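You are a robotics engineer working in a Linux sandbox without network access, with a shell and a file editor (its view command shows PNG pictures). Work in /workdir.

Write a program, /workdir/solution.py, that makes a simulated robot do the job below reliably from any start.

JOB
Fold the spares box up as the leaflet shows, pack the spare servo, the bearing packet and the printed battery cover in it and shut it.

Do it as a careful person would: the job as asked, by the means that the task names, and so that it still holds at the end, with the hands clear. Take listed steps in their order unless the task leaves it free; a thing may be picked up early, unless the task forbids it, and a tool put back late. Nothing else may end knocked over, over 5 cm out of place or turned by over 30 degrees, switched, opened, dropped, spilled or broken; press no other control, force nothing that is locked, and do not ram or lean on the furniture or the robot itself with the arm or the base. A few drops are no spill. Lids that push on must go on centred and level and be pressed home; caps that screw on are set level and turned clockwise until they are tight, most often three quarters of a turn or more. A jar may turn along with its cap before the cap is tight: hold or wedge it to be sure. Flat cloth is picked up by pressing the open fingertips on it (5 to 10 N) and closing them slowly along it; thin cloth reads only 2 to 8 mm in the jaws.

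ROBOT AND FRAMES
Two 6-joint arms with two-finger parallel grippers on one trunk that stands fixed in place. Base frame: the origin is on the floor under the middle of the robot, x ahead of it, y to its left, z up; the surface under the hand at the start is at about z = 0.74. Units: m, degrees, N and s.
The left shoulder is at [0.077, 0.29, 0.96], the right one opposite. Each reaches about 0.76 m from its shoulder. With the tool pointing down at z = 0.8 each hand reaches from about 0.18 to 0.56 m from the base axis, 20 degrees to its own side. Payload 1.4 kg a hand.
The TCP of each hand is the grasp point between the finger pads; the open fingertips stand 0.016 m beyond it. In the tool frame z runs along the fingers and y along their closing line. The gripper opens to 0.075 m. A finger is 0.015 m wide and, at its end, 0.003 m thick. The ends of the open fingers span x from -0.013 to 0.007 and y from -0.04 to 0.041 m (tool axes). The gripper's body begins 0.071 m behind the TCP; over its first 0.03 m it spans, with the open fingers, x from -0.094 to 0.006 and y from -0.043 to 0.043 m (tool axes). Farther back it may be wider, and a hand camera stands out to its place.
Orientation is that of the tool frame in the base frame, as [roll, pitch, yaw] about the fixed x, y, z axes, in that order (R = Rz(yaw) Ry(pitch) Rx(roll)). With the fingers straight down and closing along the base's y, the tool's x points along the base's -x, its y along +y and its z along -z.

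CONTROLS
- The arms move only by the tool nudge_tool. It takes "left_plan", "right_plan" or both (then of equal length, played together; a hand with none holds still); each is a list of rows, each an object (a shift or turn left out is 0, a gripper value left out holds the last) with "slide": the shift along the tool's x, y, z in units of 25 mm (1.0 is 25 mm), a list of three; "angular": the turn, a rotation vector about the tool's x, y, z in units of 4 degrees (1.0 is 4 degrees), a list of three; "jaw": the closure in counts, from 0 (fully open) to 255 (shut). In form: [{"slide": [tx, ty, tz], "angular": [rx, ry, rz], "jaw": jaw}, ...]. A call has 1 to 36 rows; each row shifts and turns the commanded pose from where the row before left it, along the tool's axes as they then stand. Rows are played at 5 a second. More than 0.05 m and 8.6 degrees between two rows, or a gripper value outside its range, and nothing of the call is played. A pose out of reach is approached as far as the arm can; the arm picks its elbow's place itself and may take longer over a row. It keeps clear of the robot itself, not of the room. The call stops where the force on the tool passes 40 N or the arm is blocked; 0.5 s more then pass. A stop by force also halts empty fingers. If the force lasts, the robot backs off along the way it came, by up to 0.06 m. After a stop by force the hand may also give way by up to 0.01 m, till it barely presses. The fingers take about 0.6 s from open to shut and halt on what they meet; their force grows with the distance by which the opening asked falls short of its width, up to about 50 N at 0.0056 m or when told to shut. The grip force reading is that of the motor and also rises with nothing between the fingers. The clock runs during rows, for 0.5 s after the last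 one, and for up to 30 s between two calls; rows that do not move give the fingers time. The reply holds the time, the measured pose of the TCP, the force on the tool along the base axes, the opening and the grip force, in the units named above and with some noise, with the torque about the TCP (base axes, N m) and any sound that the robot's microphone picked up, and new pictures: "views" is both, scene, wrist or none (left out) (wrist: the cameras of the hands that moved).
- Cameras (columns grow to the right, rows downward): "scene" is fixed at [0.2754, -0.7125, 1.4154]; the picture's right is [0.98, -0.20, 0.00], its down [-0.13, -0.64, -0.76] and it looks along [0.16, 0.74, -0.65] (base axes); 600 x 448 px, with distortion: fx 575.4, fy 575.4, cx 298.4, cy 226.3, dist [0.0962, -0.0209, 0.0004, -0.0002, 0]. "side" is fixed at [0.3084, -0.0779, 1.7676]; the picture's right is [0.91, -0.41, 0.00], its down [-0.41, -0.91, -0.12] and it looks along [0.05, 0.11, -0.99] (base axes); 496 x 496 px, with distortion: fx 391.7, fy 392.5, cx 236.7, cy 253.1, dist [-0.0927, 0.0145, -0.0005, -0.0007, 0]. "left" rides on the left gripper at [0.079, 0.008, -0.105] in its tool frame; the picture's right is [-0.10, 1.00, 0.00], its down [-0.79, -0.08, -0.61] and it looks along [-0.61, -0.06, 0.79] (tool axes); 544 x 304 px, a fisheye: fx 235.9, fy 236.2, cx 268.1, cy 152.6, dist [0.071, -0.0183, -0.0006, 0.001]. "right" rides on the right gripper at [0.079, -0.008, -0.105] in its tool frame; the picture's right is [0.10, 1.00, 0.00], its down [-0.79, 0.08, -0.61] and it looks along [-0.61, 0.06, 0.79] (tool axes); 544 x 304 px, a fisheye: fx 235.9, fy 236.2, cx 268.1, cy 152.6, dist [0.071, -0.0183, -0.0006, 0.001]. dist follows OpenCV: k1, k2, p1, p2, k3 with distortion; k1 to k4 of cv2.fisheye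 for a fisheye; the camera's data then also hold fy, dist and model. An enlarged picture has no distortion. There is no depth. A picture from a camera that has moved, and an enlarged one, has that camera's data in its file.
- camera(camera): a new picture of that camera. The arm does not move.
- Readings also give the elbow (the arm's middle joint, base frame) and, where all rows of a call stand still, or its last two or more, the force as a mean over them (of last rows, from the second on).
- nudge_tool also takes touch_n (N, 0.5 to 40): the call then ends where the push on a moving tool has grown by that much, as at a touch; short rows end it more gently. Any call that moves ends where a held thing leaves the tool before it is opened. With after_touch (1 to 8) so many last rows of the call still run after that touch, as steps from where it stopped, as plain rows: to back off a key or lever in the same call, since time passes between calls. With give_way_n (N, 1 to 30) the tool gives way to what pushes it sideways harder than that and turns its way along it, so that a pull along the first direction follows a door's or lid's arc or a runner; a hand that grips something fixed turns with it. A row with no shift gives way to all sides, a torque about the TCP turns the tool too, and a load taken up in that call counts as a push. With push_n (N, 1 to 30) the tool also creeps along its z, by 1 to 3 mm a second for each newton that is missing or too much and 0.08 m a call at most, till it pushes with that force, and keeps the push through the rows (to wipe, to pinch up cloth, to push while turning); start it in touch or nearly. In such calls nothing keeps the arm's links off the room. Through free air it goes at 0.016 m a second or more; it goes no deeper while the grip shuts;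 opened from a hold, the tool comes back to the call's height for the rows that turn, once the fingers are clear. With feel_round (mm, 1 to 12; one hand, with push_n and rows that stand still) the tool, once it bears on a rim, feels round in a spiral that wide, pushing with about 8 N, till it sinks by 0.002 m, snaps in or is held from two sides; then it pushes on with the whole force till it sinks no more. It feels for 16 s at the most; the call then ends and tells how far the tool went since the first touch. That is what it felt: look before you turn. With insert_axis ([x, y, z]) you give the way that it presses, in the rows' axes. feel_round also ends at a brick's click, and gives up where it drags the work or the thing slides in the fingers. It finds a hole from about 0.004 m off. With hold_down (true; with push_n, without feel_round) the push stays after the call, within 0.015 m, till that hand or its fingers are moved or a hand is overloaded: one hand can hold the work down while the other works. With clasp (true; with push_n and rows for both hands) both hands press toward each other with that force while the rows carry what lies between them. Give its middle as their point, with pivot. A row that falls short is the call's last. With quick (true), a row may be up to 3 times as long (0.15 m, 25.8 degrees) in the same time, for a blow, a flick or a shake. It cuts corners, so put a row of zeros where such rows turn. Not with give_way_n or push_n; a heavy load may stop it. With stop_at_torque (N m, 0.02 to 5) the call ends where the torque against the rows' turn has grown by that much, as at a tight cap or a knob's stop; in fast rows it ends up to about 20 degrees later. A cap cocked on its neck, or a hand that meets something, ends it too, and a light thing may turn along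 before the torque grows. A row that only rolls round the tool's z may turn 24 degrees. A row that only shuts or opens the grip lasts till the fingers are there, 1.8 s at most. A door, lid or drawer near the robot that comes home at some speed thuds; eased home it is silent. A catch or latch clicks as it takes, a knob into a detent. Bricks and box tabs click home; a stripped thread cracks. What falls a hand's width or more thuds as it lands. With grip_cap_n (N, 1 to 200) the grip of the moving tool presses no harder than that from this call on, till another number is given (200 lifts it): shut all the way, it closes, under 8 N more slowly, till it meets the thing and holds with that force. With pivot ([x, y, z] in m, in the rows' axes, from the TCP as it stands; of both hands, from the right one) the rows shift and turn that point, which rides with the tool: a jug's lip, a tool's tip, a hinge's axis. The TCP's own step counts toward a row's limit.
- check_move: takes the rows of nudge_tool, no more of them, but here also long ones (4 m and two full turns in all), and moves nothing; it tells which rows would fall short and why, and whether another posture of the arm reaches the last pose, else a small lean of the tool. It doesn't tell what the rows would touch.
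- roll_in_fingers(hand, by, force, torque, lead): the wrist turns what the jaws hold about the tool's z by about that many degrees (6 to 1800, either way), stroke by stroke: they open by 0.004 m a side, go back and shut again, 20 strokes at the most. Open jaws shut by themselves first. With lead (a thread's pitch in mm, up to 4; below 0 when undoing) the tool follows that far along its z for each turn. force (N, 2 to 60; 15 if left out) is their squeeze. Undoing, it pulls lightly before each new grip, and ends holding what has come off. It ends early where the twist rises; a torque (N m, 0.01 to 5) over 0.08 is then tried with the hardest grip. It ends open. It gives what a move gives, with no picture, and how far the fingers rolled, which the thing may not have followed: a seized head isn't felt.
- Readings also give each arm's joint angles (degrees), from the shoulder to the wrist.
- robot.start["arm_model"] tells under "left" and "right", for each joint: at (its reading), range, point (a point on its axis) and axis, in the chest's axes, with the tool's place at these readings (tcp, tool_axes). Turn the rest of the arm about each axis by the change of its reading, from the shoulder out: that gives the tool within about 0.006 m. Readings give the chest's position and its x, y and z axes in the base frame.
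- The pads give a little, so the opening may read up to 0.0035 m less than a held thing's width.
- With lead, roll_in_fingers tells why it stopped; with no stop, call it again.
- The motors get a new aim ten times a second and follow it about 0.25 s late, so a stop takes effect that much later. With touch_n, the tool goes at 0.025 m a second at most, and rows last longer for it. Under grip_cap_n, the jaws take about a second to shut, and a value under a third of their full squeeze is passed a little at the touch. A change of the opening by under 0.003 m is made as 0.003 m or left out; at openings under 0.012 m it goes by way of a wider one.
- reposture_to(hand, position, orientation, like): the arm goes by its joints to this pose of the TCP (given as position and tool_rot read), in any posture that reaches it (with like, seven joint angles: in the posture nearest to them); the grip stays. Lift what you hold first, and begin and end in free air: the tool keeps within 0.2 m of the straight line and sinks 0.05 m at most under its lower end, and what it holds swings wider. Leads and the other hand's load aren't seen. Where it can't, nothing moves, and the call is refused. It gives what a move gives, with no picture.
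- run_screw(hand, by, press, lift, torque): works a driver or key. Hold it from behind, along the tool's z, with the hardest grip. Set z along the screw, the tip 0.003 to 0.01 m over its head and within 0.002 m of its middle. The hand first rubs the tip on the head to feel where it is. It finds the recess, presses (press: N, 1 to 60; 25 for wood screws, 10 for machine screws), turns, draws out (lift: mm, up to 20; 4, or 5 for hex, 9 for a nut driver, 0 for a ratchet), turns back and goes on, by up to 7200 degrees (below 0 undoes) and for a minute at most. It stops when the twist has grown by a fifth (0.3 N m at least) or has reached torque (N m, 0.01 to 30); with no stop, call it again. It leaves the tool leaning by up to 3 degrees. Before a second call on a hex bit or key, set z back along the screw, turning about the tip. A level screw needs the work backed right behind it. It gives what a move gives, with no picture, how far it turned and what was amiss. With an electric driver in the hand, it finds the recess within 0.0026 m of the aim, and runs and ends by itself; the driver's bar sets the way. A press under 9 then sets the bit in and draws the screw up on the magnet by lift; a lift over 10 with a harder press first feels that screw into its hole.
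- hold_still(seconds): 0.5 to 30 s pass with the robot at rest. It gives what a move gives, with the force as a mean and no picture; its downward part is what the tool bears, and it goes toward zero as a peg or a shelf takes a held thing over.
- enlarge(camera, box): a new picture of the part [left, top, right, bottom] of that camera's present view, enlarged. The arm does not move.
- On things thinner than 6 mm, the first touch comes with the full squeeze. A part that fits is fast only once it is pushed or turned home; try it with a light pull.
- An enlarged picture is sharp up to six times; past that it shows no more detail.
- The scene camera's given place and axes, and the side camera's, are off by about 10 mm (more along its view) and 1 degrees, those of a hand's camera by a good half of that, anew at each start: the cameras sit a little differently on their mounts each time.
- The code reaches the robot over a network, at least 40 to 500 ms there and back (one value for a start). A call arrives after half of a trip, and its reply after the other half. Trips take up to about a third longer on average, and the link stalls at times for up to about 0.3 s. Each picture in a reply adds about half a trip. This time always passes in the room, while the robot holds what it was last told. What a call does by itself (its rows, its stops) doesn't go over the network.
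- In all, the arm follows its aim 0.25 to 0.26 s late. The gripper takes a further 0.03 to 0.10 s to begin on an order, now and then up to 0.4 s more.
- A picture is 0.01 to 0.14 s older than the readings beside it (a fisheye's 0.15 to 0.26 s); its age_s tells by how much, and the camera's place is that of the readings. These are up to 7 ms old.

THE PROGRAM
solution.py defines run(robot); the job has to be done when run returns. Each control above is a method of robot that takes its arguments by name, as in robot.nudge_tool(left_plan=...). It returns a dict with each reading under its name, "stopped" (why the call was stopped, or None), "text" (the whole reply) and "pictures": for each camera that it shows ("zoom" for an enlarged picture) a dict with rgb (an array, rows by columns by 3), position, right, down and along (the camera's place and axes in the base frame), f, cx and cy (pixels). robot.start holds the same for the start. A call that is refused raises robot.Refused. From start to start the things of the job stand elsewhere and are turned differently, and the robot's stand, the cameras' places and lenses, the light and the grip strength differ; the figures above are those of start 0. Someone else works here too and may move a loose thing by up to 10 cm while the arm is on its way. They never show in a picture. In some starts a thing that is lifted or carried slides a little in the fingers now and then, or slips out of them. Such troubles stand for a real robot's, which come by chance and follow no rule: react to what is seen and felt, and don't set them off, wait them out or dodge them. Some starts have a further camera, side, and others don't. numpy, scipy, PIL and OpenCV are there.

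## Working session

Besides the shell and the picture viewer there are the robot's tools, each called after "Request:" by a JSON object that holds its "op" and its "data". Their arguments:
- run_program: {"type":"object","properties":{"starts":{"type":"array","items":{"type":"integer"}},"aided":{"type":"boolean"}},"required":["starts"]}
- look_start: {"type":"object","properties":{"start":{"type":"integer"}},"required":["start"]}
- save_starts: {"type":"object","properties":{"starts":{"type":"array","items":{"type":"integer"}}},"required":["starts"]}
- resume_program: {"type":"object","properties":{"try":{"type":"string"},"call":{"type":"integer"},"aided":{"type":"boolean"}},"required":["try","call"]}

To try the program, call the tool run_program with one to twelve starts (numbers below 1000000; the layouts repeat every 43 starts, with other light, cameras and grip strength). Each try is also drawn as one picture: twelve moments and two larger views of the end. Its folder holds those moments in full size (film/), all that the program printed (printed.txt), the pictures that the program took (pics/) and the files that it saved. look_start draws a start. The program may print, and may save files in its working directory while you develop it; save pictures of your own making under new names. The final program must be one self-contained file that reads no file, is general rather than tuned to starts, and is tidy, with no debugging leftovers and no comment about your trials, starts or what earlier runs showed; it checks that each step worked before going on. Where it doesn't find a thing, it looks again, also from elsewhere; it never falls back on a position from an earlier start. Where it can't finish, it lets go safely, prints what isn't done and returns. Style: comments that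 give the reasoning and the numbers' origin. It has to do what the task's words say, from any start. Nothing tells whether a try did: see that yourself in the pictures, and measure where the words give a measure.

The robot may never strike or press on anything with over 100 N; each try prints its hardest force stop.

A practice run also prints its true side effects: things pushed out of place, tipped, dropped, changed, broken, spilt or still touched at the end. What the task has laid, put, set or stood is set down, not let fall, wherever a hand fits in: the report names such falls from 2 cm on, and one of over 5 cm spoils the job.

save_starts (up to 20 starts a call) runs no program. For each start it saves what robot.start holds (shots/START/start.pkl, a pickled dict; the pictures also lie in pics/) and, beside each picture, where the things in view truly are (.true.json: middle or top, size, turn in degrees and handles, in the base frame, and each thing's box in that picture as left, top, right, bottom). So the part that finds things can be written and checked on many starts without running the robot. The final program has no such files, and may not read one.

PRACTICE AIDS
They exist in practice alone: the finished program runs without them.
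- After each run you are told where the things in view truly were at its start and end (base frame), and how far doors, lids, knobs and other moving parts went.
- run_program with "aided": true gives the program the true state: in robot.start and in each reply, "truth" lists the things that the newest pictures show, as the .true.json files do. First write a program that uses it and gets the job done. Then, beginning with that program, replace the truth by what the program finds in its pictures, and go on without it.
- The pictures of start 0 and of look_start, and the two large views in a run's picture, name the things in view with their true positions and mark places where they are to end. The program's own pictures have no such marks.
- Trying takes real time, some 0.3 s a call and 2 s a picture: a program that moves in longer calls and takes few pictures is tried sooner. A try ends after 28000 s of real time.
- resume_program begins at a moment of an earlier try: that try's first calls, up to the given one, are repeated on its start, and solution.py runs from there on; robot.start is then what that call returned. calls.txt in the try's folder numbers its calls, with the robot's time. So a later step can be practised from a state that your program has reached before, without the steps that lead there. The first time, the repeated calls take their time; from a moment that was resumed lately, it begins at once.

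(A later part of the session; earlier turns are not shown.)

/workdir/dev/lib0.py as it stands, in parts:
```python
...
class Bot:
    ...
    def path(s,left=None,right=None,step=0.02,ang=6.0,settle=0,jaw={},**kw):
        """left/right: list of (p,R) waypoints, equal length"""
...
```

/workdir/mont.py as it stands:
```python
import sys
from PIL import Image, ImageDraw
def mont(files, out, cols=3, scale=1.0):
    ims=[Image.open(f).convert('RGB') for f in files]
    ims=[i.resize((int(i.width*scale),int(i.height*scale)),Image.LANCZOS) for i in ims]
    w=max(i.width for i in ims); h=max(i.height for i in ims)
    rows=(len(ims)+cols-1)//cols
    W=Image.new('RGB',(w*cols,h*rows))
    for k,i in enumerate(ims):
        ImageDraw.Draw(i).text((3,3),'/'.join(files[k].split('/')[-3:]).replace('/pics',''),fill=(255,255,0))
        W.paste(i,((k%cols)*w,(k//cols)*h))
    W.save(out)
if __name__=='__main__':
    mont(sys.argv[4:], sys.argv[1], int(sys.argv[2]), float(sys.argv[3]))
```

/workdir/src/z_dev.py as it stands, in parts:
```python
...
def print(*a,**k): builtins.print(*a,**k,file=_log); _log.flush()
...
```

```bash
cd /workdir; cat src/z_dev.py; cat dev/x15.py; cat dev/x14.py; cat mk.sh; cat lg
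```

```text
# ---- dev harness
import builtins, pickle, time, traceback
np.set_printoptions(precision=1, suppress=True, linewidth=200)
_log=open('log.txt','a')
def print(*a,**k): builtins.print(*a,**k,file=_log); _log.flush()
SHORT={'left side':'Ls','right side':'Rs','left front ear':'Lfe','right front ear':'Rfe','left back ear':'Lbe','right back ear':'Rbe','front wall':'fr','wall top':'top','inner wall':'in','back wall':'bk','lid':'lid','left lid wing':'Lw','right lid wing':'Rw','lid flap':'fl'}
NAME={'front wall':'front','wall top':'top','inner wall':'inner','back wall':'back','left lid wing':'left wing','right lid wing':'right wing','lid flap':'flap'}
class Dev(Job):
    calls=0; X=np.eye(4); quiet=()
    def call(self,control,**k):
        r=super().call(control,**k); self.calls+=1; self.absorb(r)
        ex=[l for l in r.get('text','').split('\n') if not l.startswith(('t:','left_','right_','chest','left joints','right joints','stops so far','stopped'))]
        if (ex and control not in('enlarge','camera')) or r.get('stopped'): print('   NOTE',self.calls,r.get('stopped'),ex)
        return r
    def absorb(self,r):
        if 'truth' in r:
            self.fresh=set()
            for t in r['truth'] or []: self.truth[t['name']]=t; self.fresh.add(t['name'])
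    def true_box(self):
        t=self.truth['spares box']; yaw=t['yaw']+90
        s=self.truth.get('spares box right side') or self.truth.get('spares box left side')
        for n,sg in (('right',-1),('left',1)):
            if f'spares box {n} side' in self.fresh:
                a=vec(self.truth[f'spares box {n} side']['axis'])*sg; y2=np.degrees(np.arctan2(a[1],a[0])); yaw=(yaw+y2)/2 if abs(yaw-y2)<2 else yaw; break
        return self.X@on_table(t['centre'][0]*1e3,t['centre'][1]*1e3,yaw)
    def true_angles(self):
        return {NAME.get(n[11:],n[11:]):t['now'] for n,t in self.truth.items() if n.startswith('spares box ') and 'now' in t}
    def cheat(self): self.box=self.true_box(); self.angles=self.true_angles()
    def note(self,tag,*arms):
        s=f'{self.calls:3d} {tag:10s}'
        if 'spares box' in self.truth:
            B=self.true_box(); t=self.truth['spares box']
            s+=' '+' '.join(f"{SHORT[n[11:]]}{'' if n in self.fresh else '?'}={t['now']:.0f}" for n,t in sorted(self.truth.items()) if n[11:] in SHORT and n.startswith('spares') and abs(t['now'])>0.5 and not (self.quiet and SHORT[n[11:]] in self.quiet and abs(t['now']-90)<3))
            s+=f" | dbox{gap(self.box,B)[[0,1,5]]} z{t['centre'][2]*1e3-741:.0f} t{t['tilt']}"
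        else: B=self.box
        for a in arms:
            M=inv(B)@a.now
            s+=f" | {a.name[0].upper()}{M[:3,3]} lag{gap(a.now,a.aim).round(0)} w{a.width:.0f} g{a.grip:.0f} F{a.force.round(0)}"
        print(s)
    def snap(self,where=(0,0,30),half=110,cam='scene'):
        c=Picture(self.cams[cam]); u,v=c.pixels(apply(inv(c.pose),apply(self.box,where))); H,W=c.rgb.shape[:2]; hv=half*H/W
        u=np.clip(u,half,W-half); v=np.clip(v,hv,H-hv)
        self.call('enlarge',camera=cam,box=[int(u-half),int(v-hv),int(u+half),int(v+hv)])
    def save(self,tag):
        d={k:v for k,v in self.__dict__.items() if k not in('robot','left','right','arms','reply')}
        pickle.dump((d,self.left.__dict__,self.right.__dict__),open(f'ck_{tag}.pkl','wb'))
        print(f'== checkpoint {tag} call {self.calls} t={self.reply.get("t")}')
def begin(robot,ck=None):
    if ck is None:
        j=Dev(robot); j.truth={}; j.fresh=set(); j.absorb(robot.start); j.cams=dict(robot.start['pictures']); return j
    d,l,r=pickle.load(open(ck,'rb')); j=Dev.__new__(Dev); j.__dict__.update(d); j.robot=robot; j.reply=robot.start
    j.left,j.right=Arm.__new__(Arm),Arm.__new__(Arm); j.left.__dict__.update(l); j.right.__dict__.update(r); j.arms=(j.left,j.right)
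    j.absorb(robot.start)
    for c in ('left','right','side','scene'):
        if c in j.cams: j.call('camera',camera=c)
    j.calls=d['calls']+len(j.cams); j.note('resumed')
    return j
def true_pack(j):
    L,R=j.arms
    for name,arm,W,v,turn,lean in (('printed battery cover',R,44,-47,0,10),('spare servo',L,41,48,0,-10),('bearing packet',L,56,0,-90,0)):
        t=j.truth[name]; yaw=t['yaw']+(90 if name[0]=='p' else 0)+turn; M=j.X@on_table(t['centre'][0]*1e3,t['centre'][1]*1e3,yaw)
        x,y=M[:2,3]; base=np.degrees(np.arctan2(y-290*arm.side,x-77)); yaw=(yaw_of(M)-base+90)%180-90+base
        Rg=Rz(yaw)@DOWN
        j.move({arm:[Way(pose(Rg,(x,y,TABLE+110)),OPEN)]},step=30,turn=7,rest=3)
        j.move({arm:[pose(Rg,(x,y,TABLE+40))]},step=20,rest=3)
        j.move({arm:[pose(Rg,(x,y,TABLE+5))]},step=8,rest=1)
        j.move({arm:[Way(width=0)]},rest=5,grip_cap_n=15); j.note('grip',arm)
        j.move({arm:[pose(Rg,(x,y,TABLE+80))]},step=15); j.note('lift',arm)
        Rp=Rx(-lean)@Rz(turn)@DOWN
        def over(z,w=None): return Way(j.box@pose(Rp,(3,v+(z-5)*np.tan(np.radians(lean))*(z<80),z)),w)
        j.move({arm:[over(82)]},step=20,rest=1)
        j.move({arm:[over(55),over(20)]},step=10)
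        j.move({arm:[over(6+abs(lean)*0.4)]},step=4,rest=1); j.note('down',arm)
        w=arm.width+7
        j.move({arm:[Way(width=w)]},rest=3); j.note('open',arm)
        j.move({arm:[over(60),over(100)]},step=12); j.park(arm)
        t=j.truth[name]; print('   placed',inv(j.true_box())@j.X@np.r_[vec(t['centre'])*1e3,1],t['yaw']-j.truth['spares box']['yaw'],t['tilt'])
def run(robot):
    try: experiment(robot)
    except Exception: print(traceback.format_exc())
def experiment(robot):
    j=begin(robot,'/workdir/runs/054_start6/ck_packed.pkl'); L,R=j.arms; j.quiet='fr in top Lbe Lfe Ls Rbe Rfe Rs'.split()
    j.cheat(); j.swing_lid(R,L); j.save('swung')
    j.cheat(); j.tuck_flap(L,R); j.snap((0,0,30),90); j.park(L,R); j.note('parked'); j.call('hold_still',seconds=30); j.snap((0,0,30),90); j.note('end'); j.save('shut')
def experiment(robot):
    j=begin(robot,'/workdir/runs/038_start6/ck_front.pkl'); L,R=j.arms; j.quiet='fr in top Lbe Lfe Ls Rbe Rfe Rs'.split()
    j.cheat(); j.grip_wall(L,press=0); j.carry(L,on_table(305,0,0)); j.note('carried',L)
    j.crease_flap(R,L); j.park(R); j.save('flap')
    if j.true_angles()['flap']<30: return
    for arm in (R,L):
        o=j.other(arm)
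        if arm is R: j.unhold(o)
        j.cheat(); j.hold(o,170,lean=5)
        j.cheat(); j.fold_up(arm,182,82.4,47.1,106,176,lean=12,extra=3); j.park(arm); j.unhold(o); j.park(o)
    j.note('wings'); j.save('wings')
    j.cheat(); j.grip_wall(L,press=0); j.carry(L,on_table(350,0,0)); j.let_go(L,90); j.note('carried',L)
    j.cheat(); j.crease_back(L,on_table(375,0,0)); j.park(L); j.note('back'); j.save('open')
    j.cheat(); true_pack(j); j.note('packed'); j.save('packed')
    j.cheat(); j.swing_lid(R,L); j.snap((0,0,60),90); j.save('swung')
    j.cheat(); j.tuck_flap(L,R); j.snap((0,0,30),90); j.park(L,R); j.note('parked'); j.call('hold_still',seconds=30); j.snap((0,0,30),90); j.note('end'); j.save('shut')
#!/bin/sh
cat src/a_base.py src/b_vision.py src/c_steps.py src/z_dev.py dev/$1.py > solution.py && python3 -m py_compile solution.py
#!/bin/sh
d=$(ls -d runs/* | tail -1); n=${d%%_*}; for x in ${n}_*; do echo "# $x"; sed -e "s/ [LR]w?\?=9[45]//g" -e "s/ z0 t0//" -e "s/  */ /g" -e "s/\.\([] ]\)/\1/g" -e "s/-0\([] ]\)/0\1/g" $x/log.txt | cut -c1-${1:-260}; done
```

```bash
cd /workdir; cat src/b_vision.py; ./lg
```

```text
# ------------------------------------------------------------- the box's shape
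# Box frame: origin on the table under the middle of the base, u towards the lid, v to the
# left, z up. The outlines were measured in rectified pictures of the flat blank.

CARD = 1.6


def both_halves(half):
    return half + [(u, -v) for u, v in half[::-1]]


def list_panels():
    """name: (parent, a point of the crease, its axis, outline); parents come first."""
    panels = {
        'base': (None, None, None, both_halves([(-62, 86), (62, 86)])),
        'front': ('base', (-62, 0), (0, 1, 0), both_halves([(-116, 87), (-62, 87)])),
        'top': ('front', (-116, 0), (0, 1, 0), both_halves([(-121, 83.7), (-116, 83.7)])),
        'inner': ('top', (-121, 0), (0, 1, 0), both_halves(
            [(-173.5, 30), (-175.3, 32), (-175.3, 63), (-173.5, 65), (-173.5, 81), (-121, 83.7)])),
        'back': ('base', (62, 0), (0, -1, 0), both_halves([(62, 86), (116, 86)])),
        'lid': ('back', (116, 0), (0, -1, 0), both_halves([(116, 82.7), (232.5, 82.7)])),
        'flap': ('lid', (232.5, 0), (0, -1, 0), both_halves([(232.5, 78), (279, 66.5)])),
    }
    ear = [(59.7, 88), (59.7, 138.5), (99.5, 138.5), (119, 128.5), (119, 88)]
    wing = [(121, 82.4), (122.5, 93), (128, 102), (138, 111), (152, 120), (172, 129.5),
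            (209.5, 129.5), (227, 82.4)]
    for name, s in (('left', 1), ('right', -1)):
        side = [(-59.7, 86 * s), (-59.7, 140 * s), (59.7, 140 * s), (59.7, 86 * s)]
        panels[name + ' side'] = ('base', (0, 86 * s), (s, 0, 0), side)
        for end, e in (('front', -1), ('back', 1)):
            panels[f'{name} {end} ear'] = (name + ' side', (59.7 * e, 0), (0, -e, 0),
                                           [(u * e, v * s) for u, v in ear])
        panels[name + ' wing'] = ('lid', (0, 82.4 * s), (s, 0, 0), [(u, v * s) for u, v in wing])
    return panels


PANELS = list_panels()


def fold(angles):
    """Each panel's pose in the box frame, given the creases' angles (flat if left out)."""
    poses = {'base': np.eye(4)}
    for name, (parent, point, axis, _) in PANELS.items():
        if parent:
            poses[name] = poses[parent] @ about((*point, CARD / 2), rot(vec(axis) * angles.get(name, 0)))
    return poses


def inside(outline, points):
    """Which of the points (..., 2) lie within an outline."""
    x, y = points[..., 0], points[..., 1]
    odd = np.zeros(x.shape, bool)
    for (x0, y0), (x1, y1) in zip(outline, outline[1:] + outline[:1]):
        if y0 != y1:
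            odd ^= ((y0 > y) != (y1 > y)) & (x < x0 + (y - y0) * (x1 - x0) / (y1 - y0))
    return odd


def list_rims(spacing=5.0):
    """Points along all panels' rims: their panel's number, flat place and outward normal."""
    owner, points, normals = [], [], []
    for k, (_, _, _, outline) in enumerate(PANELS.values()):
        for a, b in zip(vec(outline), np.roll(vec(outline), -1, 0)):
            length = np.linalg.norm(b - a)
            if length < 9:
                continue
            normal = vec(a[1] - b[1], b[0] - a[0]) / length
            if inside(outline, (a + b) / 2 + normal):
                normal = -normal
            for t in np.linspace(3, length - 3, int(length / spacing)) / length:
                owner.append(k)
                points.append((*(a + t * (b - a)), CARD / 2))
                normals.append((*normal, 0))
    return np.array(owner), vec(points), vec(normals)


RIM_OWNER, RIM_POINT, RIM_NORMAL = list_rims()


def covered(panel_poses, rays):
    """Which rays (..., 3) from a camera meet the card; the poses are in the camera's frame."""
    hit = np.zeros(rays.shape[:-1], bool)
    for name, M in panel_poses.items():
        eye, d = inv(M)[:3, 3], rays @ M[:3, :3]
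        t = (CARD / 2 - eye[2]) / np.where(np.abs(d[..., 2]) < 1e-9, 1e-9, d[..., 2])
        hit |= (t > 0) & inside(PANELS[name][3], eye[:2] + t[..., None] * d[..., :2])
    return hit


# ------------------------------------------------------------------ pictures

class Picture:
    """A picture with its lens and pose, and per pixel: warmth, greenness, brightness, R - B."""

    def __init__(self, data, arm=None):
        self.rgb, self.arm = data['rgb'], arm
        self.focal = vec(data['f'], data.get('fy', data['f']))
        self.centre = vec(data['cx'], data['cy'])
        self.dist, self.fisheye = data.get('dist'), data.get('model') == 'fisheye'
        axes = Rotation.from_matrix(vec(data['right'], data['down'], data['along']).T).as_matrix()
        self.pose = pose(axes, vec(data['position']) * 1e3)
        if arm:
            self.q, self.reading = arm.q, arm.reading
            self.nominal = inv(arm.reading) @ self.pose
            self.pose = self.pose_with(arm.offset, arm.mount)
        r, g, b = np.moveaxis(self.rgb.astype(np.float32), 2, 0)
        total = r + g + b + 20
        self.colour = np.dstack([(r - b) / total, (2 * g - r - b) / total, total / 3, r - b])

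    def pose_with(self, offset, mount):
        return self.arm.corrected(self.q, self.reading, offset) @ self.nominal @ mount

    def bend(self, a):
        """The lens's radial law, of the angle (fisheye) or its tangent."""
        d, a2 = self.dist, np.minimum(a * a, 2.2)
        if d is None:
            return a
        if self.fisheye:
            return a * (1 + a2 * (d[0] + a2 * (d[1] + a2 * (d[2] + a2 * d[3]))))
        return a * (1 + a2 * (d[0] + a2 * (d[1] + a2 * d[4])))

    def pixels(self, X):
        """Pixels of points given in the camera's frame."""
        r = np.maximum(np.hypot(X[..., 0], X[..., 1]), 1e-9)
        a = np.arctan2(r, X[..., 2]) if self.fisheye else r / np.maximum(X[..., 2], 1e-3)
        return X[..., :2] * (self.bend(a) / r)[..., None] * self.focal + self.centre

    def rays(self, pixels):
        """Unit rays, in the camera's frame, through pixels."""
        xy = (pixels - self.centre) / self.focal
        r = np.maximum(np.linalg.norm(xy, axis=-1), 1e-9)
        a = r
        for _ in range(5):
            a = a * r / self.bend(a)
        a = a if self.fisheye else np.arctan(a)
        return np.concatenate([xy * (np.sin(a) / r)[..., None], np.cos(a)[..., None]], -1)

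    def at(self, pixels):
        """The colour figures at an (n, m, 2) array of pixels; zero outside the picture."""
        p = np.clip(pixels, -9, 9999).astype(np.float32)
        return cv2.remap(self.colour, p[..., 0], p[..., 1], cv2.INTER_LINEAR)

    def seen(self, points):
        """The colour figures at an (n, m, 3) array of points of the room."""
        return self.at(self.pixels(apply(inv(self.pose), points)))


def cardness(colour, card):
    """0 to 1: how much a colour is like the card's (warmth, greenness)."""
    off = ((colour[..., 0] - card[0]) / 0.06) ** 4 + ((colour[..., 1] - card[1]) / 0.06) ** 4
    return np.exp(-0.5 * off) * np.clip((colour[..., 2] - 30) / 20, 0, 1)


def rims_in_camera(box, angles):
    """The rim points on the faces that a camera sees, their normals, and the panels' poses."""
    poses = {name: box @ M for name, M in fold(angles).items()}
    M = vec(list(poses.values()))[RIM_OWNER]
    X = np.einsum('nij,nj->ni', M[:, :3, :3], RIM_POINT) + M[:, :3, 3]
    face = M[:, :3, 2] * -np.sign(np.sum(M[:, :3, 2] * X, 1))[:, None]
    return X + face * CARD / 2, np.einsum('nij,nj->ni', M[:, :3, :3], RIM_NORMAL), face, poses


def card_colour(picture, box, angles):
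    """The card's colour in this picture: the median of the tan pixels just inside its rims."""
    X, out, _, _ = rims_in_camera(box, angles)
    c = picture.at(picture.pixels(np.stack([X - 10 * out, X - 25 * out]))).reshape(-1, 4)
    c = c[(c[:, 2] > 55) & (c[:, 0] > 0.05) & (c[:, 0] < 0.3) & (np.abs(c[:, 1]) < 0.08)]
    return np.median(c[:, :2], 0) if len(c) > 20 else vec(0.15, 0.01)


def find_edges(picture, box, angles, card, reach):
    """Looks across the box's expected outline, reach pixels each way, for the step from card
    to grey. Returns the rim points' numbers, the pixels found and the normals there."""
    X, out, face, poses = rims_in_camera(box, angles)
    p = picture.pixels(X)
    along = picture.pixels(X + np.cross(face, out)) - p
    n = along[:, ::-1] * (-1, 1) / (np.linalg.norm(along, axis=1)[:, None] + 1e-9)
    n *= np.sign(np.sum((picture.pixels(X + out) - p) * n, 1))[:, None]
    beyond = picture.rays(p[:, None] + n[:, None] * vec(3, 6)[:, None])
    k = np.nonzero((X[:, 2] > 20) & ~covered(poses, beyond).any(1))[0]
    if not len(k):
        return k, p[k], n[k]
    s = np.arange(-reach - 4, reach + 4.1, 0.5)
    colour = picture.at(p[k, None] + s[:, None] * n[k, None])
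    middle = np.arange(8, len(s) - 8)

    def mean(a, first, last):
        return np.mean([a[:, middle + i] for i in range(first, last)], 0)

    like = cardness(colour, card)
    warmth = mean(colour[..., 0], 4, 9)
    # Fingers (dark) and the items (coloured) hide the card: their rims are not its edges.
    grey = (mean(colour[..., 2], 4, 9) > 0.5 * mean(colour[..., 2], -7, -2)) \
        & (warmth < card[0] - 0.07) & (warmth > -0.2)
    slope = mean(colour[..., 3], -2, 0) - mean(colour[..., 3], 1, 3)
    score = slope * grey * (mean(like, -7, -2) - mean(like, 3, 8) > 0.55)
    score *= 1 - 0.3 * np.abs(s[middle]) / reach
    near = np.clip(score.argmax(1)[:, None] + np.arange(-3, 4), 0, len(middle) - 1)
    weight = np.take_along_axis(slope, near, 1)
    weight = np.maximum(weight - 0.4 * weight.max(1)[:, None], 0) + 1e-6
    shift = np.sum(weight * s[middle][near], 1) / weight.sum(1)
    found = score.max(1) > 3
    return k[found], (p[k] + shift[:, None] * n[k])[found], n[k][found]


def edge_misses(picture, box, angles, edges):
    k, found, n = edges
    return np.sum((picture.pixels(rims_in_camera(box, angles)[0][k]) - found) * n, 1)


def camera_from_blank(picture, box):
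    """Where the camera truly was, judged by the flat blank's outline alone; None if unclear."""
    first = inv(picture.pose) @ box
    card, x = card_colour(picture, first, {}), np.zeros(6)
    for reach in (30, 16, 8, 4, 3):
        edges = find_edges(picture, twist(x) @ first, {}, card, reach)
        if len(edges[0]) < 60:
            return None
        x = least_squares(lambda x: np.r_[edge_misses(picture, twist(x) @ first, {}, edges),
                                          x / vec(60, 60, 60, 15, 15, 15)],
                          x, loss='cauchy', f_scale=max(reach / 6, 0.5)).x
    misses = np.abs(edge_misses(picture, twist(x) @ first, {}, edges))
    return box @ inv(twist(x) @ first) if np.percentile(misses, 75) < 0.6 else None


# The open fingers' outermost corners as the hand's camera sees them, in the fingertip frame.
CORNERS = vec((5.9, -39.8, 0), (5.9, 39.8, 0))


def find_fingertips(pictures):
    """Pixels of the two black fingertips, in the median of several pictures of one hand."""
    grey = np.median([p.colour[..., 2] for p in pictures], 0)
    found = []
    for u, v in pictures[0].pixels(apply(inv(pictures[0].nominal), CORNERS)).astype(int):
        window = cv2.resize(grey[v - 32:v + 44, u - 32:u + 32], None, fx=4, fy=4,
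                            interpolation=cv2.INTER_CUBIC)
        dark = window < (np.percentile(window, 5) + np.median(window[:32])) / 2
        labels = cv2.connectedComponents(dark.astype(np.uint8))[1]
        finger = labels == np.bincount(labels[-1], dark[-1]).argmax()
        top = np.argmax(finger.sum(1) >= 6)
        column = np.nonzero(finger[top + 8:top + 16])[1].mean()
        found.append((column / 4 - 0.4 + u - 32, top / 4 - 0.5 + v - 32))
    return vec(found)


def calibrate(pictures, box):
    """Fits each arm's joint offsets and camera mount, and the blank's place, to pictures of
    the flat blank. Returns the blank's pose and the share of the pictures that agree."""
    arms = list(dict.fromkeys(p.arm for p in pictures))
    own = {arm: [p for p in pictures if p.arm is arm] for arm in arms}
    tips = {arm: find_fingertips(own[arm]) for arm in arms}
    views = [(p, camera_from_blank(p, box)) for p in pictures]
    views = [(p, inv(box) @ camera) for p, camera in views if camera is not None]

    def parts(x):
        return ({arm: (x[12 * i:12 * i + 6], twist(x[12 * i + 6:12 * i + 12]))
                 for i, arm in enumerate(arms)}, box @ twist([x[-3], x[-2], 0, 0, 0, x[-1]]))

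    def view_misses(x):
        errors, blank = parts(x)
        to_tip = {arm: inv(own[arm][0].nominal @ errors[arm][1]) for arm in arms}
        # The arms repeat a pose to about 1.2 mm and 0.25 degrees.
        return vec([gap(p.pose_with(*errors[p.arm]) @ to_tip[p.arm], blank @ camera @ to_tip[p.arm])
                    for p, camera in views]) / vec(1.2, 1.2, 1.2, 0.25, 0.25, 0.25)

    def misses(x):
        errors, _ = parts(x)
        fingers = [own[arm][0].pixels(apply(inv(own[arm][0].nominal @ errors[arm][1]), CORNERS))
                   - tips[arm] for arm in arms]
        # Expected sizes, from the task's figures: joints 2.5 degrees, mount 6 mm and 0.5 degrees.
        prior = x[:-3] / np.tile([2.5] * 6 + [6] * 3 + [0.5] * 3, len(arms))
        return np.r_[view_misses(x).ravel(), np.ravel(fingers) / 0.5, prior, x[-3:] / 100]

    if any(sum(p.arm is arm for p, _ in views) < 3 for arm in arms):
        return box, 0.0
    x = least_squares(misses, np.zeros(12 * len(arms) + 3), loss='soft_l1').x
    errors, blank = parts(x)
    for arm in arms:
        arm.offset, arm.mount = errors[arm]
    for p in pictures:
        p.pose = p.pose_with(*errors[p.arm])
    return blank, np.sum(np.abs(view_misses(x)).max(1) < 4) / len(pictures)


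def track(pictures, box, angles, doubts, slip=10.0):
    """Fits the box's place on the table (off by about slip mm) and the creases named in doubts
    (off by about so many degrees) to the outline in the pictures.

    Returns the pose, all angles, each fitted angle's spread and the number of edge points."""
    names = list(doubts)
    spread = np.r_[slip, slip, slip / 2, [doubts[n] for n in names],
                   np.tile([1.2] * 3 + [0.25] * 3, len(pictures))]

    def state(x):
        x = x * spread
        placed = box @ twist([x[0], x[1], 0, 0, 0, x[2]])
        cameras = x[3 + len(names):].reshape(-1, 6)
        folded = {**angles, **{n: angles.get(n, 0) + a for n, a in zip(names, x[3:])}}
        return placed, folded, [twist(c) @ inv(p.pose) @ placed for p, c in zip(pictures, cameras)]

    def misses(x):
        _, folded, views = state(x)
        return np.concatenate([edge_misses(p, v, folded, e) for p, v, e in zip(pictures, views, edges)])

    x = np.zeros(len(spread))
    cards = [card_colour(p, v, angles) for p, v in zip(pictures, state(x)[2])]
    for reach in (24, 12, 6, 3):
        _, folded, views = state(x)
        edges = [find_edges(p, v, folded, c, reach) for p, v, c in zip(pictures, views, cards)]
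        for _ in range(3):
            # Gauss-Newton with Cauchy weights; neighbouring edge points err alike, hence 1 px.
            r = misses(x)
            J = np.stack([(misses(x + 0.01 * d) - r) / 0.01 for d in np.eye(len(x))], 1)
            w = 1 / (1 + (r / max(reach / 5, 0.7)) ** 2) / max(reach / 5, 1) ** 2
            information = J.T @ (J * w[:, None]) + np.eye(len(x))
            x = x - np.linalg.solve(information, J.T @ (w * r) + x)
    placed, folded, _ = state(x)
    sigma = np.sqrt(np.diag(np.linalg.inv(information))) * spread
    return placed, folded, dict(zip(names, sigma[3:])), int(np.sum(np.abs(misses(x)) < 1.5))

# runs/056_start6
272 resumed bk?=30 Lw?=93 fl?=45 | dbox[0 0 0]
274 held bk=30 Lw?=93 fl?=45 | dbox[0 0 0.5] | L[-65.1 -61.2 47 ] lag[-1 4 -1 1 0 0] w0 g0 F[-1 1 1]
 NOTE 275 stopped in row 16 (right hand): the force on the tool passed its limit at 40 N (the readings are from after the stop); the commanded pose is now the measured one []
 NOTE 276 stopped in row 8 (right hand): the force on the tool passed its limit at 40 N (the readings are from after the stop); the commanded pose is now the measured one []
276 chain bk=30 Lw=93 fl=45 | dbox[ 1 0 0] | R[160.1 -79.3 10.3] lag[0 0 0 0 0 0] w8 g0 F[ 7 1 -1] | L[-66.1 -61.7 47.2] lag[0 0 0 0 0 0] w0 g0 F[0 1 0]
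278 over bk=90 Lw=93 lid=55 fl=45 | dbox[-0.9 5 1.4] | R[ -3.2 -64.4 109.8] lag[ 0 1 2 1 1 0] w8 g0 F[ 2 0 1] | L[-65.9 -65.2 47.2] lag[ 0 0 0 0 0 0] w0 g0 F[ 0 0 0]
280 down bk=90 Lw=93 lid=58 fl=45 | dbox[-0.9 4 1.4] | R[ -6.2 -63.6 104.8] lag[-1 2 2 1 1 0] w8 g0 F[ 4 0 -1]
== checkpoint swung call 280 t=701.1
282 touch r29 off5 end[-83 98] bk=90 Lw=93 lid=59 fl=51 | dbox[0 0 0] | L[-68.5 -24.7 109.3] lag[ 1 0 1 -1 0 0] w0 g0 F[-1 0 2] | R[ -6.5 -63.6 104.7] lag[-1 2 2 1 1 0] w8 g0 F[ 2 -1 0]
283 handed r29 off5 end[-81 90] bk=90 Lw=93 lid=60 fl=58 | dbox[0 0 0] | L[-67.9 -24.5 103.2] lag[ 1 0 3 -1 0 0] w0 g0 F[0 0 1] | R[ 4.3 -57.7 126.8] lag[ 4 0 -3 0 0 0] w8 g0 F[-4 0 0]
285 backed r28 off5 end[-81 90] bk=90 Lw=93 lid=61 fl=58 | dbox[0 0 0] | L[-67.8 -24.2 102.9] lag[ 1 -1 3 -1 0 0] w0 g0 F[-2 0 2] | R[ 73.4 -25.4 45.1] lag[0 0 -1 0 0 0] w0 g8 F[ 3 1 -2]
286 31 64 r28 off4 end[-77 84] bk=88 Lw=93 lid=64 fl=63 | dbox[0 0 0] | L[-64.6 -23.4 98.1] lag[ 0 -2 2 0 0 0] w0 g0 F[-1 -2 2] | R[ 73.4 -25.3 45.2] lag[0 0 -1 0 0 0] w0 g8 F[ 4 0 -1]
287 31 75 r26 off3 end[-73 76] bk=88 Lw=93 lid=65 fl=73 | dbox[-1 1 -0.3] | L[-60.7 -24.3 92 ] lag[ 1 -2 3 -1 0 0] w0 g0 F[-1 0 1] | R[ 73.4 -25.6 46 ] lag[ 1 0 -2 0 1 0] w0 g8 F[ 1 0 -1]
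288 31 85 r26 off3 end[-67 71] bk=88 Lw=93 lid=65 fl=82 | dbox[-1 1 -0.3] | L[-57.2 -23.8 89.1] lag[ 1 -2 2 -1 0 0] w0 g0 F[-2 0 2] | R[ 73.4 -25.6 46 ] lag[ 1 0 -2 0 1 0] w0 g8 F[ 3 0 -1]
289 31 92 r26 off3 end[-62 65] bk=87 Lw=93 lid=66 fl=89 | dbox[ 0 1 -0.3] | L[-55.4 -23.1 85.1] lag[ 1 -3 4 -1 0 0] w0 g0 F[-2 2 2] | R[ 72.5 -25.6 46.1] lag[ 1 0 -2 0 1 0] w0 g8 F[ 2 0 -1]
290 30 98 r26 off3 end[-57 62] bk=87 Lw=93 lid=67 fl=96 | dbox[ 0 1 -0.3] | L[-53 -22.2 82.2] lag[ 1 -4 3 -1 0 0] w0 g0 F[-2 0 2] | R[ 72.6 -25.6 46.2] lag[ 0 0 -2 0 1 0] w0 g8 F[ 2 0 -1]
291 29 103 r38 off3 end[-50 70] bk=87 Lw=93 lid=62 fl=104 | dbox[ 0 1 -0.3] | L[-50 -22.9 79.4] lag[0 -3 3 -1 0 0] w0 g0 F[-2 1 2] | R[ 72.7 -25.5 46.2] lag[ 0 0 -2 0 1 0] w0 g8 F[ 2 -1 -2]
293 26 r52 off-123 end[ 32 184] bk=60 Lw?=93 lid=38 fl=57 | dbox[-21.9 6.3 -5.4] | L[-25.7 -31.6 74.5] lag[-1 -3 2 -1 0 0] w0 g0 F[0 0 1] | R[ 97.1 -22.7 46.3] lag[ 0 0 -2 0 1 0] w0 g7 F[ 1 -2 0]
295 parked bk?=60 Lw=93 lid?=38 fl?=57 | dbox[-33.9 6.4 -9.4]
297 end bk?=60 Lw=93 lid?=38 fl?=57 | dbox[-33.9 6.4 -9.4]
== checkpoint shut call 297 t=None
```

```bash
cd /workdir; ls runs/056_start6 runs/056_start6/pics | head -40; ls runs/053_start6/pics | tail; cat runs/053_start6/log.txt | tail -22 | sed -e "s/  */ /g" | cut -c1-240
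```

```text
runs/056_start6:
calls.txt
ck_shut.pkl
ck_swung.pkl
film
film.png
log.txt
pics
printed.txt
solution.py

runs/056_start6/pics:
327_left.json
327_left.png
328_right.json
328_right.png
329_side.json
329_side.png
330_scene.json
330_scene.png
351_zoom.json
351_zoom.png
353_zoom.json
353_zoom.png
357_zoom.json
357_zoom.png
330_scene.json
330_scene.png
340_zoom.json
340_zoom.png
346_zoom.json
346_zoom.png
351_zoom.json
351_zoom.png
358_zoom.json
358_zoom.png
272 resumed bk?=31 Lw?=91 fl?=97 Rbe=87 Rw?=93 | dbox[-9. 2.1 -0.3] z0 t0
274 held bk=17 Lw?=91 fl?=97 Rbe=87 Rw?=93 | dbox[0. 0. 0.] z0 t0 | L[-65.6 -41.8 45.5] lag[-0. 2. 1. 0. 0. -0.] w0 g0 F[-3. 2. 1.]
277 chain bk=63 Lw?=91 lid=7 fl=97 Rw=93 | dbox[-2.7 20. 10. ] z10 t9 | R[ 89.8 -77.4 137.1] lag[ 2. 1. 10. 0. -1. -0.] w1 g0 F[ 8. 1. -1.] | L[-72. -50.8 45.6] lag[-1. 2. 0. 0. 0. -0.] w0 g0 F[0. 2. 1.]
278 rise 80 bk=90 Lw?=91 lid=14 fl=97 Rw=93 | dbox[-7.7 20.1 8.8] z0 t0 | R[ 45.6 -67.3 150.2] lag[ 4. -0. 4. 0. -1. 0.] w1 g0 F[ 2. -0. 0.] | L[-66. -53.1 45.6] lag[-1. 3. 0. 0. 0. -0.] w0 g0 F[-0. 1. 1.]
279 rise 65 bk=90 Lw=91 lid=30 fl=97 Rw=93 | dbox[-7.7 20.1 8.8] z0 t0 | R[ 22.8 -64. 139.1] lag[ 4. -0. 4. 0. -0. 0.] w1 g0 F[ 6. 0. -1.] | L[-66. -53.2 45.6] lag[-1. 3. 0. 0. 0. -0.] w0 g0 F[-2. 1. 1.]
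280 rise 50 bk=90 Lw=91 lid=46 fl=97 Rw=93 | dbox[-7.7 20.1 8.8] z0 t0 | R[ 2.6 -62.2 120.4] lag[ 6. 1. 6. 0. -1. 0.] w1 g0 F[ 3. -1. 1.] | L[-65.9 -53.2 45.6] lag[-1. 3. 0. 0. 0. -0.] w0 g0 F[-2. 1. -0.]
281 rise 36 bk=90 Lw=91 lid=59 fl=97 Rw=93 | dbox[-7.7 20.1 8.8] z0 t0 | R[ -9.2 -60.5 103. ] lag[ 3. 1. 7. 1. -1. -0.] w1 g0 F[ 1. -0. 2.] | L[-65.9 -53.3 45.6] lag[-1. 3. 0. 0. 0. -0.] w0 g0 F[-1. 0. 1.]
283 on flap bk=90 Lw=91 lid=59 fl=104 Rw=93 | dbox[0. 0. 0.] z0 t0 | R[ -9.4 -60.3 103. ] lag[ 3. 1. 7. 1. -0. -0.] w1 g0 F[ 2. -0. -0.] | L[-50.5 -40. 87.1] lag[ 0. 0. 1. 0. -0. 0.] w0 g0 F[-2. 1. 0.]
284 rise 28 bk=90 Lw=91 lid=66 fl=108 Rw=93 | dbox[ 0. 1. -0.5] z0 t0 | R[-13.1 -42.3 92.5] lag[1. 1. 7. 1. 0. 0.] w1 g0 F[-2. -1. 1.] | L[-50.6 -40.9 74.9] lag[ 1. -0. 3. -0. -0. 0.] w0 g0 F[-0. -1. 1.]
285 rise 22 bk=90 Lw=91 lid=74 fl=110 Rw=93 | dbox[ 0. 1. -0.5] z0 t0 | R[-17.9 -41.7 82.7] lag[2. 1. 8. 1. 1. 0.] w1 g0 F[ 3. -0. -0.] | L[-51.5 -39.1 63.8] lag[ 2. -2. 3. -0. -0. 0.] w0 g0 F[-0. 0. 1.]
286 rise 14 bk=90 Lw=91 lid=79 fl=114 Rw=93 | dbox[ 0. 1. -0.5] z0 t0 | R[-20.2 -41.4 73.8] lag[-0. 0. 5. 0. 1. 0.] w1 g0 F[ 5. 1. -0.] | L[-51.3 -39. 59.3] lag[ 2. -2. 3. -0. -1. 0.] w0 g0 F[-1. 0. 2.]
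289 rise 7 bk=90 Lw=91 lid=86 fl=97 Rw=93 | dbox[-11. -0.9 -1.6] z0 t0 | R[-13.8 -41.6 62.4] lag[ 3. 1. 6. 1. 0. -0.] w1 g0 F[ 2. 1. -0.]
290 rise 0 bk=90 Lw=91 lid=93 fl=97 Rw=93 | dbox[-11. -0.9 -1.6] z0 t0 | R[-14.6 -42.1 52.1] lag[3. 1. 5. 1. 0. 0.] w0 g0 F[ 3. -1. 4.]
291 rise 0 bk=90 Lw=91 lid=93 fl=97 Rw=93 | dbox[-11. -0.9 -1.6] z0 t0 | R[-14.5 -43.3 50.3] lag[ 2. 3. 7. 1. 0. -0.] w0 g0 F[ 2. -1. 9.]
293 lift 3 bk=90 Lw=91 lid=88 fl=97 Rw=93 | dbox[-11. -0.9 -1.6] z0 t0 | R[-17.4 -40.9 60.2] lag[ 6. 1. 2. 0. -1. -0.] w1 g0 F[-1. -0. -0.]
294 lift 8 bk=87 Lw=91 lid=84 fl=97 Rw=93 | dbox[-11. -0.9 -1.6] z0 t0 | R[-12.7 -39.8 70.7] lag[ 2. -1. -1. -0. -0. 0.] w1 g0 F[-0. 0. -1.]
295 lift 15 bk=87 Lw=91 lid=76 fl=97 Rw=93 | dbox[-11. -0.9 -1.6] z0 t0 | R[ -8.9 -39.2 82.7] lag[ 1. -2. -2. -0. 0. 0.] w1 g0 F[-2. 1. 0.]
296 lift 30 bk=85 Lw=91 lid=64 fl=97 Rw=93 | dbox[-11. -0.9 -1.6] z0 t0 | R[ -0.1 -39.5 101.2] lag[ 2. -1. 1. 0. -0. 0.] w1 g0 F[-3. 1. 0.]
299 end bk?=85 Lw=91 lid?=64 fl=97 Rw=93 | dbox[-11. -0.9 -1.9] z0 t0
== checkpoint shut call 299 t=None
```

```bash
cd /workdir; python3 mont.py /tmp/a.png 2 0.8 runs/056_start6/pics/351_zoom.png runs/053_start6/pics/346_zoom.png runs/053_start6/pics/351_zoom.png runs/053_start6/pics/358_zoom.png; python3 - <<'E'
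import json
d=json.load(open('/workdir/shots/6/pics/000_side.true.json')) if __import__('os').path.exists('/workdir/shots/6/pics/000_side.true.json') else json.load(open('/workdir/shots/6/pics/000_scene.true.json'))
for t in d['things']: print({k:v for k,v in t.items() if k!='box'})
E
```

```text
{'name': 'spares box', 'centre': [0.373, 0.037, 0.741], 'size': [0.172, 0.124, 0.002], 'yaw': -91.0, 'tilt': 0, 'foot_top_z': [0.74, 0.742]}
{'name': 'spare servo', 'centre': [0.334, 0.242, 0.75], 'size': [0.054, 0.041, 0.02], 'yaw': -49.0, 'tilt': 0, 'foot_top_z': [0.74, 0.76]}
{'name': 'spares box inside', 'top': [0.374, 0.037, 0.742], 'size': [0.146, 0.091], 'yaw': -91.0}
{'name': 'bearing packet', 'centre': [0.511, 0.222, 0.749], 'size': [0.056, 0.038, 0.018], 'yaw': 95.0, 'tilt': 0, 'foot_top_z': [0.74, 0.758]}
{'name': 'printed battery cover', 'centre': [0.392, -0.167, 0.749], 'size': [0.044, 0.072, 0.018], 'yaw': 151.0, 'tilt': 0, 'foot_top_z': [0.74, 0.758]}
{'name': 'spares box right front ear', 'centre': [0.281, -0.074, 0.741], 'handles': [[0.259, -0.069, 0.741]], 'moves': 'turns', 'axis': [0.02, 1.0, 0.0], 'pivot': [0.311, -0.075, 0.741], 'now': -0.0, 'shut_open': [90.0, 0.0]}
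{'name': 'spares box left side', 'centre': [0.375, 0.15, 0.741], 'moves': 'turns', 'axis': [1.0, -0.02, 0.0], 'pivot': [0.375, 0.123, 0.741], 'now': -0.0, 'shut_open': [90.0, 0.0]}
{'name': 'spares box left front ear', 'centre': [0.286, 0.152, 0.741], 'handles': [[0.263, 0.141, 0.741]], 'moves': 'turns', 'axis': [0.02, 1.0, 0.0], 'pivot': [0.315, 0.152, 0.741], 'now': -0.0, 'shut_open': [90.0, 0.0]}
{'name': 'spares box right side', 'centre': [0.37, -0.076, 0.741], 'moves': 'turns', 'axis': [-1.0, 0.02, 0.0], 'pivot': [0.371, -0.049, 0.741], 'now': -0.0, 'shut_open': [90.0, 0.0]}
{'name': 'spares box front wall', 'centre': [0.284, 0.039, 0.741], 'moves': 'turns', 'axis': [0.02, 1.0, 0.0], 'pivot': [0.311, 0.039, 0.741], 'now': -0.0, 'shut_open': [90.0, 0.0]}
{'name': 'spares box wall top', 'centre': [0.254, 0.04, 0.741], 'moves': 'turns', 'axis': [0.02, 1.0, 0.0], 'pivot': [0.257, 0.04, 0.741], 'now': -0.0, 'shut_open': [90.0, 0.0]}
{'name': 'spares box inner wall', 'centre': [0.225, 0.04, 0.741], 'handles': [[0.206, 0.041, 0.741]], 'moves': 'turns', 'axis': [0.02, 1.0, 0.0], 'pivot': [0.252, 0.04, 0.741], 'now': -0.0, 'shut_open': [90.0, 0.0]}
{'name': 'spares box left back ear', 'centre': [0.464, 0.148, 0.741], 'handles': [[0.486, 0.137, 0.741]], 'moves': 'turns', 'axis': [-0.02, -1.0, 0.0], 'pivot': [0.435, 0.149, 0.741], 'now': 0.0, 'shut_open': [90.0, 0.0]}
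{'name': 'white tray', 'centre': [0.465, 0.405, 0.758], 'size': [0.21, 0.33, 0.036], 'yaw': -90.0, 'tilt': 0, 'foot_top_z': [0.74, 0.776]}
{'name': 'spares box right back ear', 'centre': [0.459, -0.077, 0.741], 'handles': [[0.481, -0.074, 0.741]], 'moves': 'turns', 'axis': [-0.02, -1.0, 0.0], 'pivot': [0.43, -0.078, 0.741], 'now': 0.0, 'shut_open': [90.0, 0.0]}
{'name': 'orange plug', 'centre': [0.345, -0.262, 0.746], 'size': [0.012, 0.012, 0.04], 'yaw': -90.0, 'tilt': 90, 'foot_top_z': [0.74, 0.752]}
```

View /tmp/a.png

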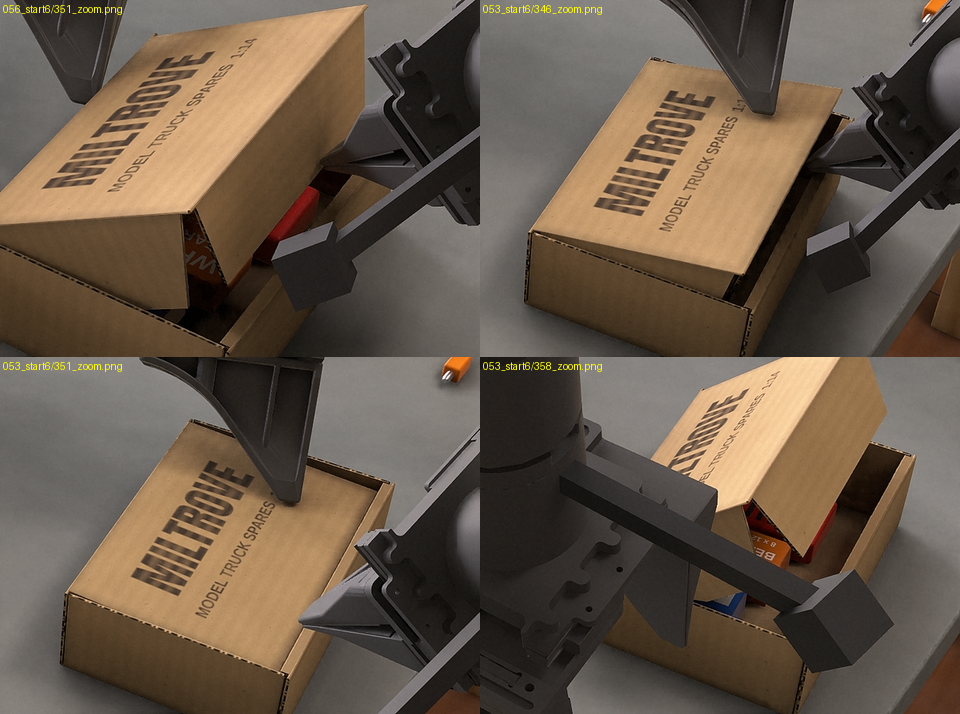

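```bash
cd /workdir; grep -n "" runs/056_start6/calls.txt | sed -n 266,285p | cut -c1-200; ls runs/056_start6/film; cat runs/056_start6/printed.txt | tail -20 | cut -c1-300; diff <(sed -n '/def swing_lid/,/def on_lid/p' runs/055_start6/solution.py) <(sed -n '/def swing_lid/,/def on_lid/p' runs/056_start6/solution.py); head -8 runs/055_start6/log.txt | sed -e "s/  */ /g" | cut -c1-240
```

```text
266:266 663.8 s nudge_tool
267:267 666.3 s nudge_tool
268:268 670.2 s nudge_tool
269:269 670.4 s camera
270:270 670.7 s camera
271:271 671.0 s camera
272:272 671.3 s camera
273:273 677.0 s nudge_tool
274:274 678.5 s nudge_tool
275:275 682.8 s nudge_tool
276:276 685.5 s nudge_tool
277:277 693.5 s nudge_tool
278:278 696.4 s nudge_tool
279:279 700.0 s nudge_tool
280:280 701.1 s nudge_tool
281:281 703.4 s nudge_tool
282:282 705.1 s nudge_tool
283:283 707.1 s nudge_tool
284:284 709.9 s nudge_tool
285:285 711.8 s nudge_tool
00_666s.png
01_666s.png
02_671s.png
03_671s.png
04_671s.png
05_707s.png
06_707s.png
07_757s.png
08_757s.png
09_757s.png
10_757s.png
11_757s.png
23c23
<         self.move({pusher: [self.on_lid(pusher, a, -v) for a in (32, 26)]}, step=6)
---
>         self.move({pusher: [self.on_lid(pusher, a, -v) for a in (34,)]}, step=6)
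272 resumed bk?=30 Lw?=93 fl?=45 Rw?=94 | dbox[0. 0. 0.] z0 t0
274 held bk=30 Lw?=93 fl?=45 Rw?=94 | dbox[0. 0. 0.] z0 t0 | L[-65.2 -60. 45.3] lag[-1. 2. 1. 0. 0. -0.] w0 g0 F[-0. 1. 1.]
276 chain bk=75 Lw=93 lid=5 fl=44 Rw=94 | dbox[0. 1. 0.5] z0 t0 | R[100.4 -58.6 142.4] lag[ 0. -1. 4. -0. -0. 0.] w0 g0 F[ 7. 0. -1.] | L[-65.2 -60.6 45.5] lag[-1. 2. 0. 0. 0. -0.] w0 g0 F[-0. 2. 0.]
277 over bk=90 Lw=93 lid=56 fl=44 Rw=94 | dbox[0. 1. 0.5] z0 t0 | R[ -6.7 -59.6 106.3] lag[ 4. 1. 6. 1. -0. 0.] w0 g0 F[ 4. -1. -0.] | L[-65.1 -60.9 45.5] lag[-1. 2. 0. 0. 0. -0.] w0 g0 F[-1. 1. 1.]
279 down bk=90 Lw=93 lid=68 fl=44 Rw=94 | dbox[0. 1. 0.5] z0 t0 | R[-15.7 -60. 90. ] lag[2. 1. 7. 0. 0. 0.] w0 g0 F[ 3. -1. -1.]
== checkpoint swung call 279 t=701.1
281 touch bk=90 Lw=93 lid=68 fl=44 Rw=94 | dbox[0. 0. 0.] z0 t0 | L[-67.6 -23. 98.2] lag[ 1. -2. 3. -0. 0. 0.] w0 g0 F[-1. 1. 1.] | R[-16. -59.9 90. ] lag[ 2. 1. 6. 0. 0. -0.] w0 g0 F[ 2. 0. -0.]
282 handed bk=90 Lw=93 lid=67 fl=50 Rw=94 | dbox[0. 0. 0.] z0 t0 | L[-65.9 -22.6 96.3] lag[ 2. -2. 6. -0. -0. 0.] w0 g0 F[-1. 1. 1.] | R[ -1.5 -58. 118.8] lag[ 7. 0. 1. 0. -1. 0.] w0 g0 F[-5. 0. 0.]
```

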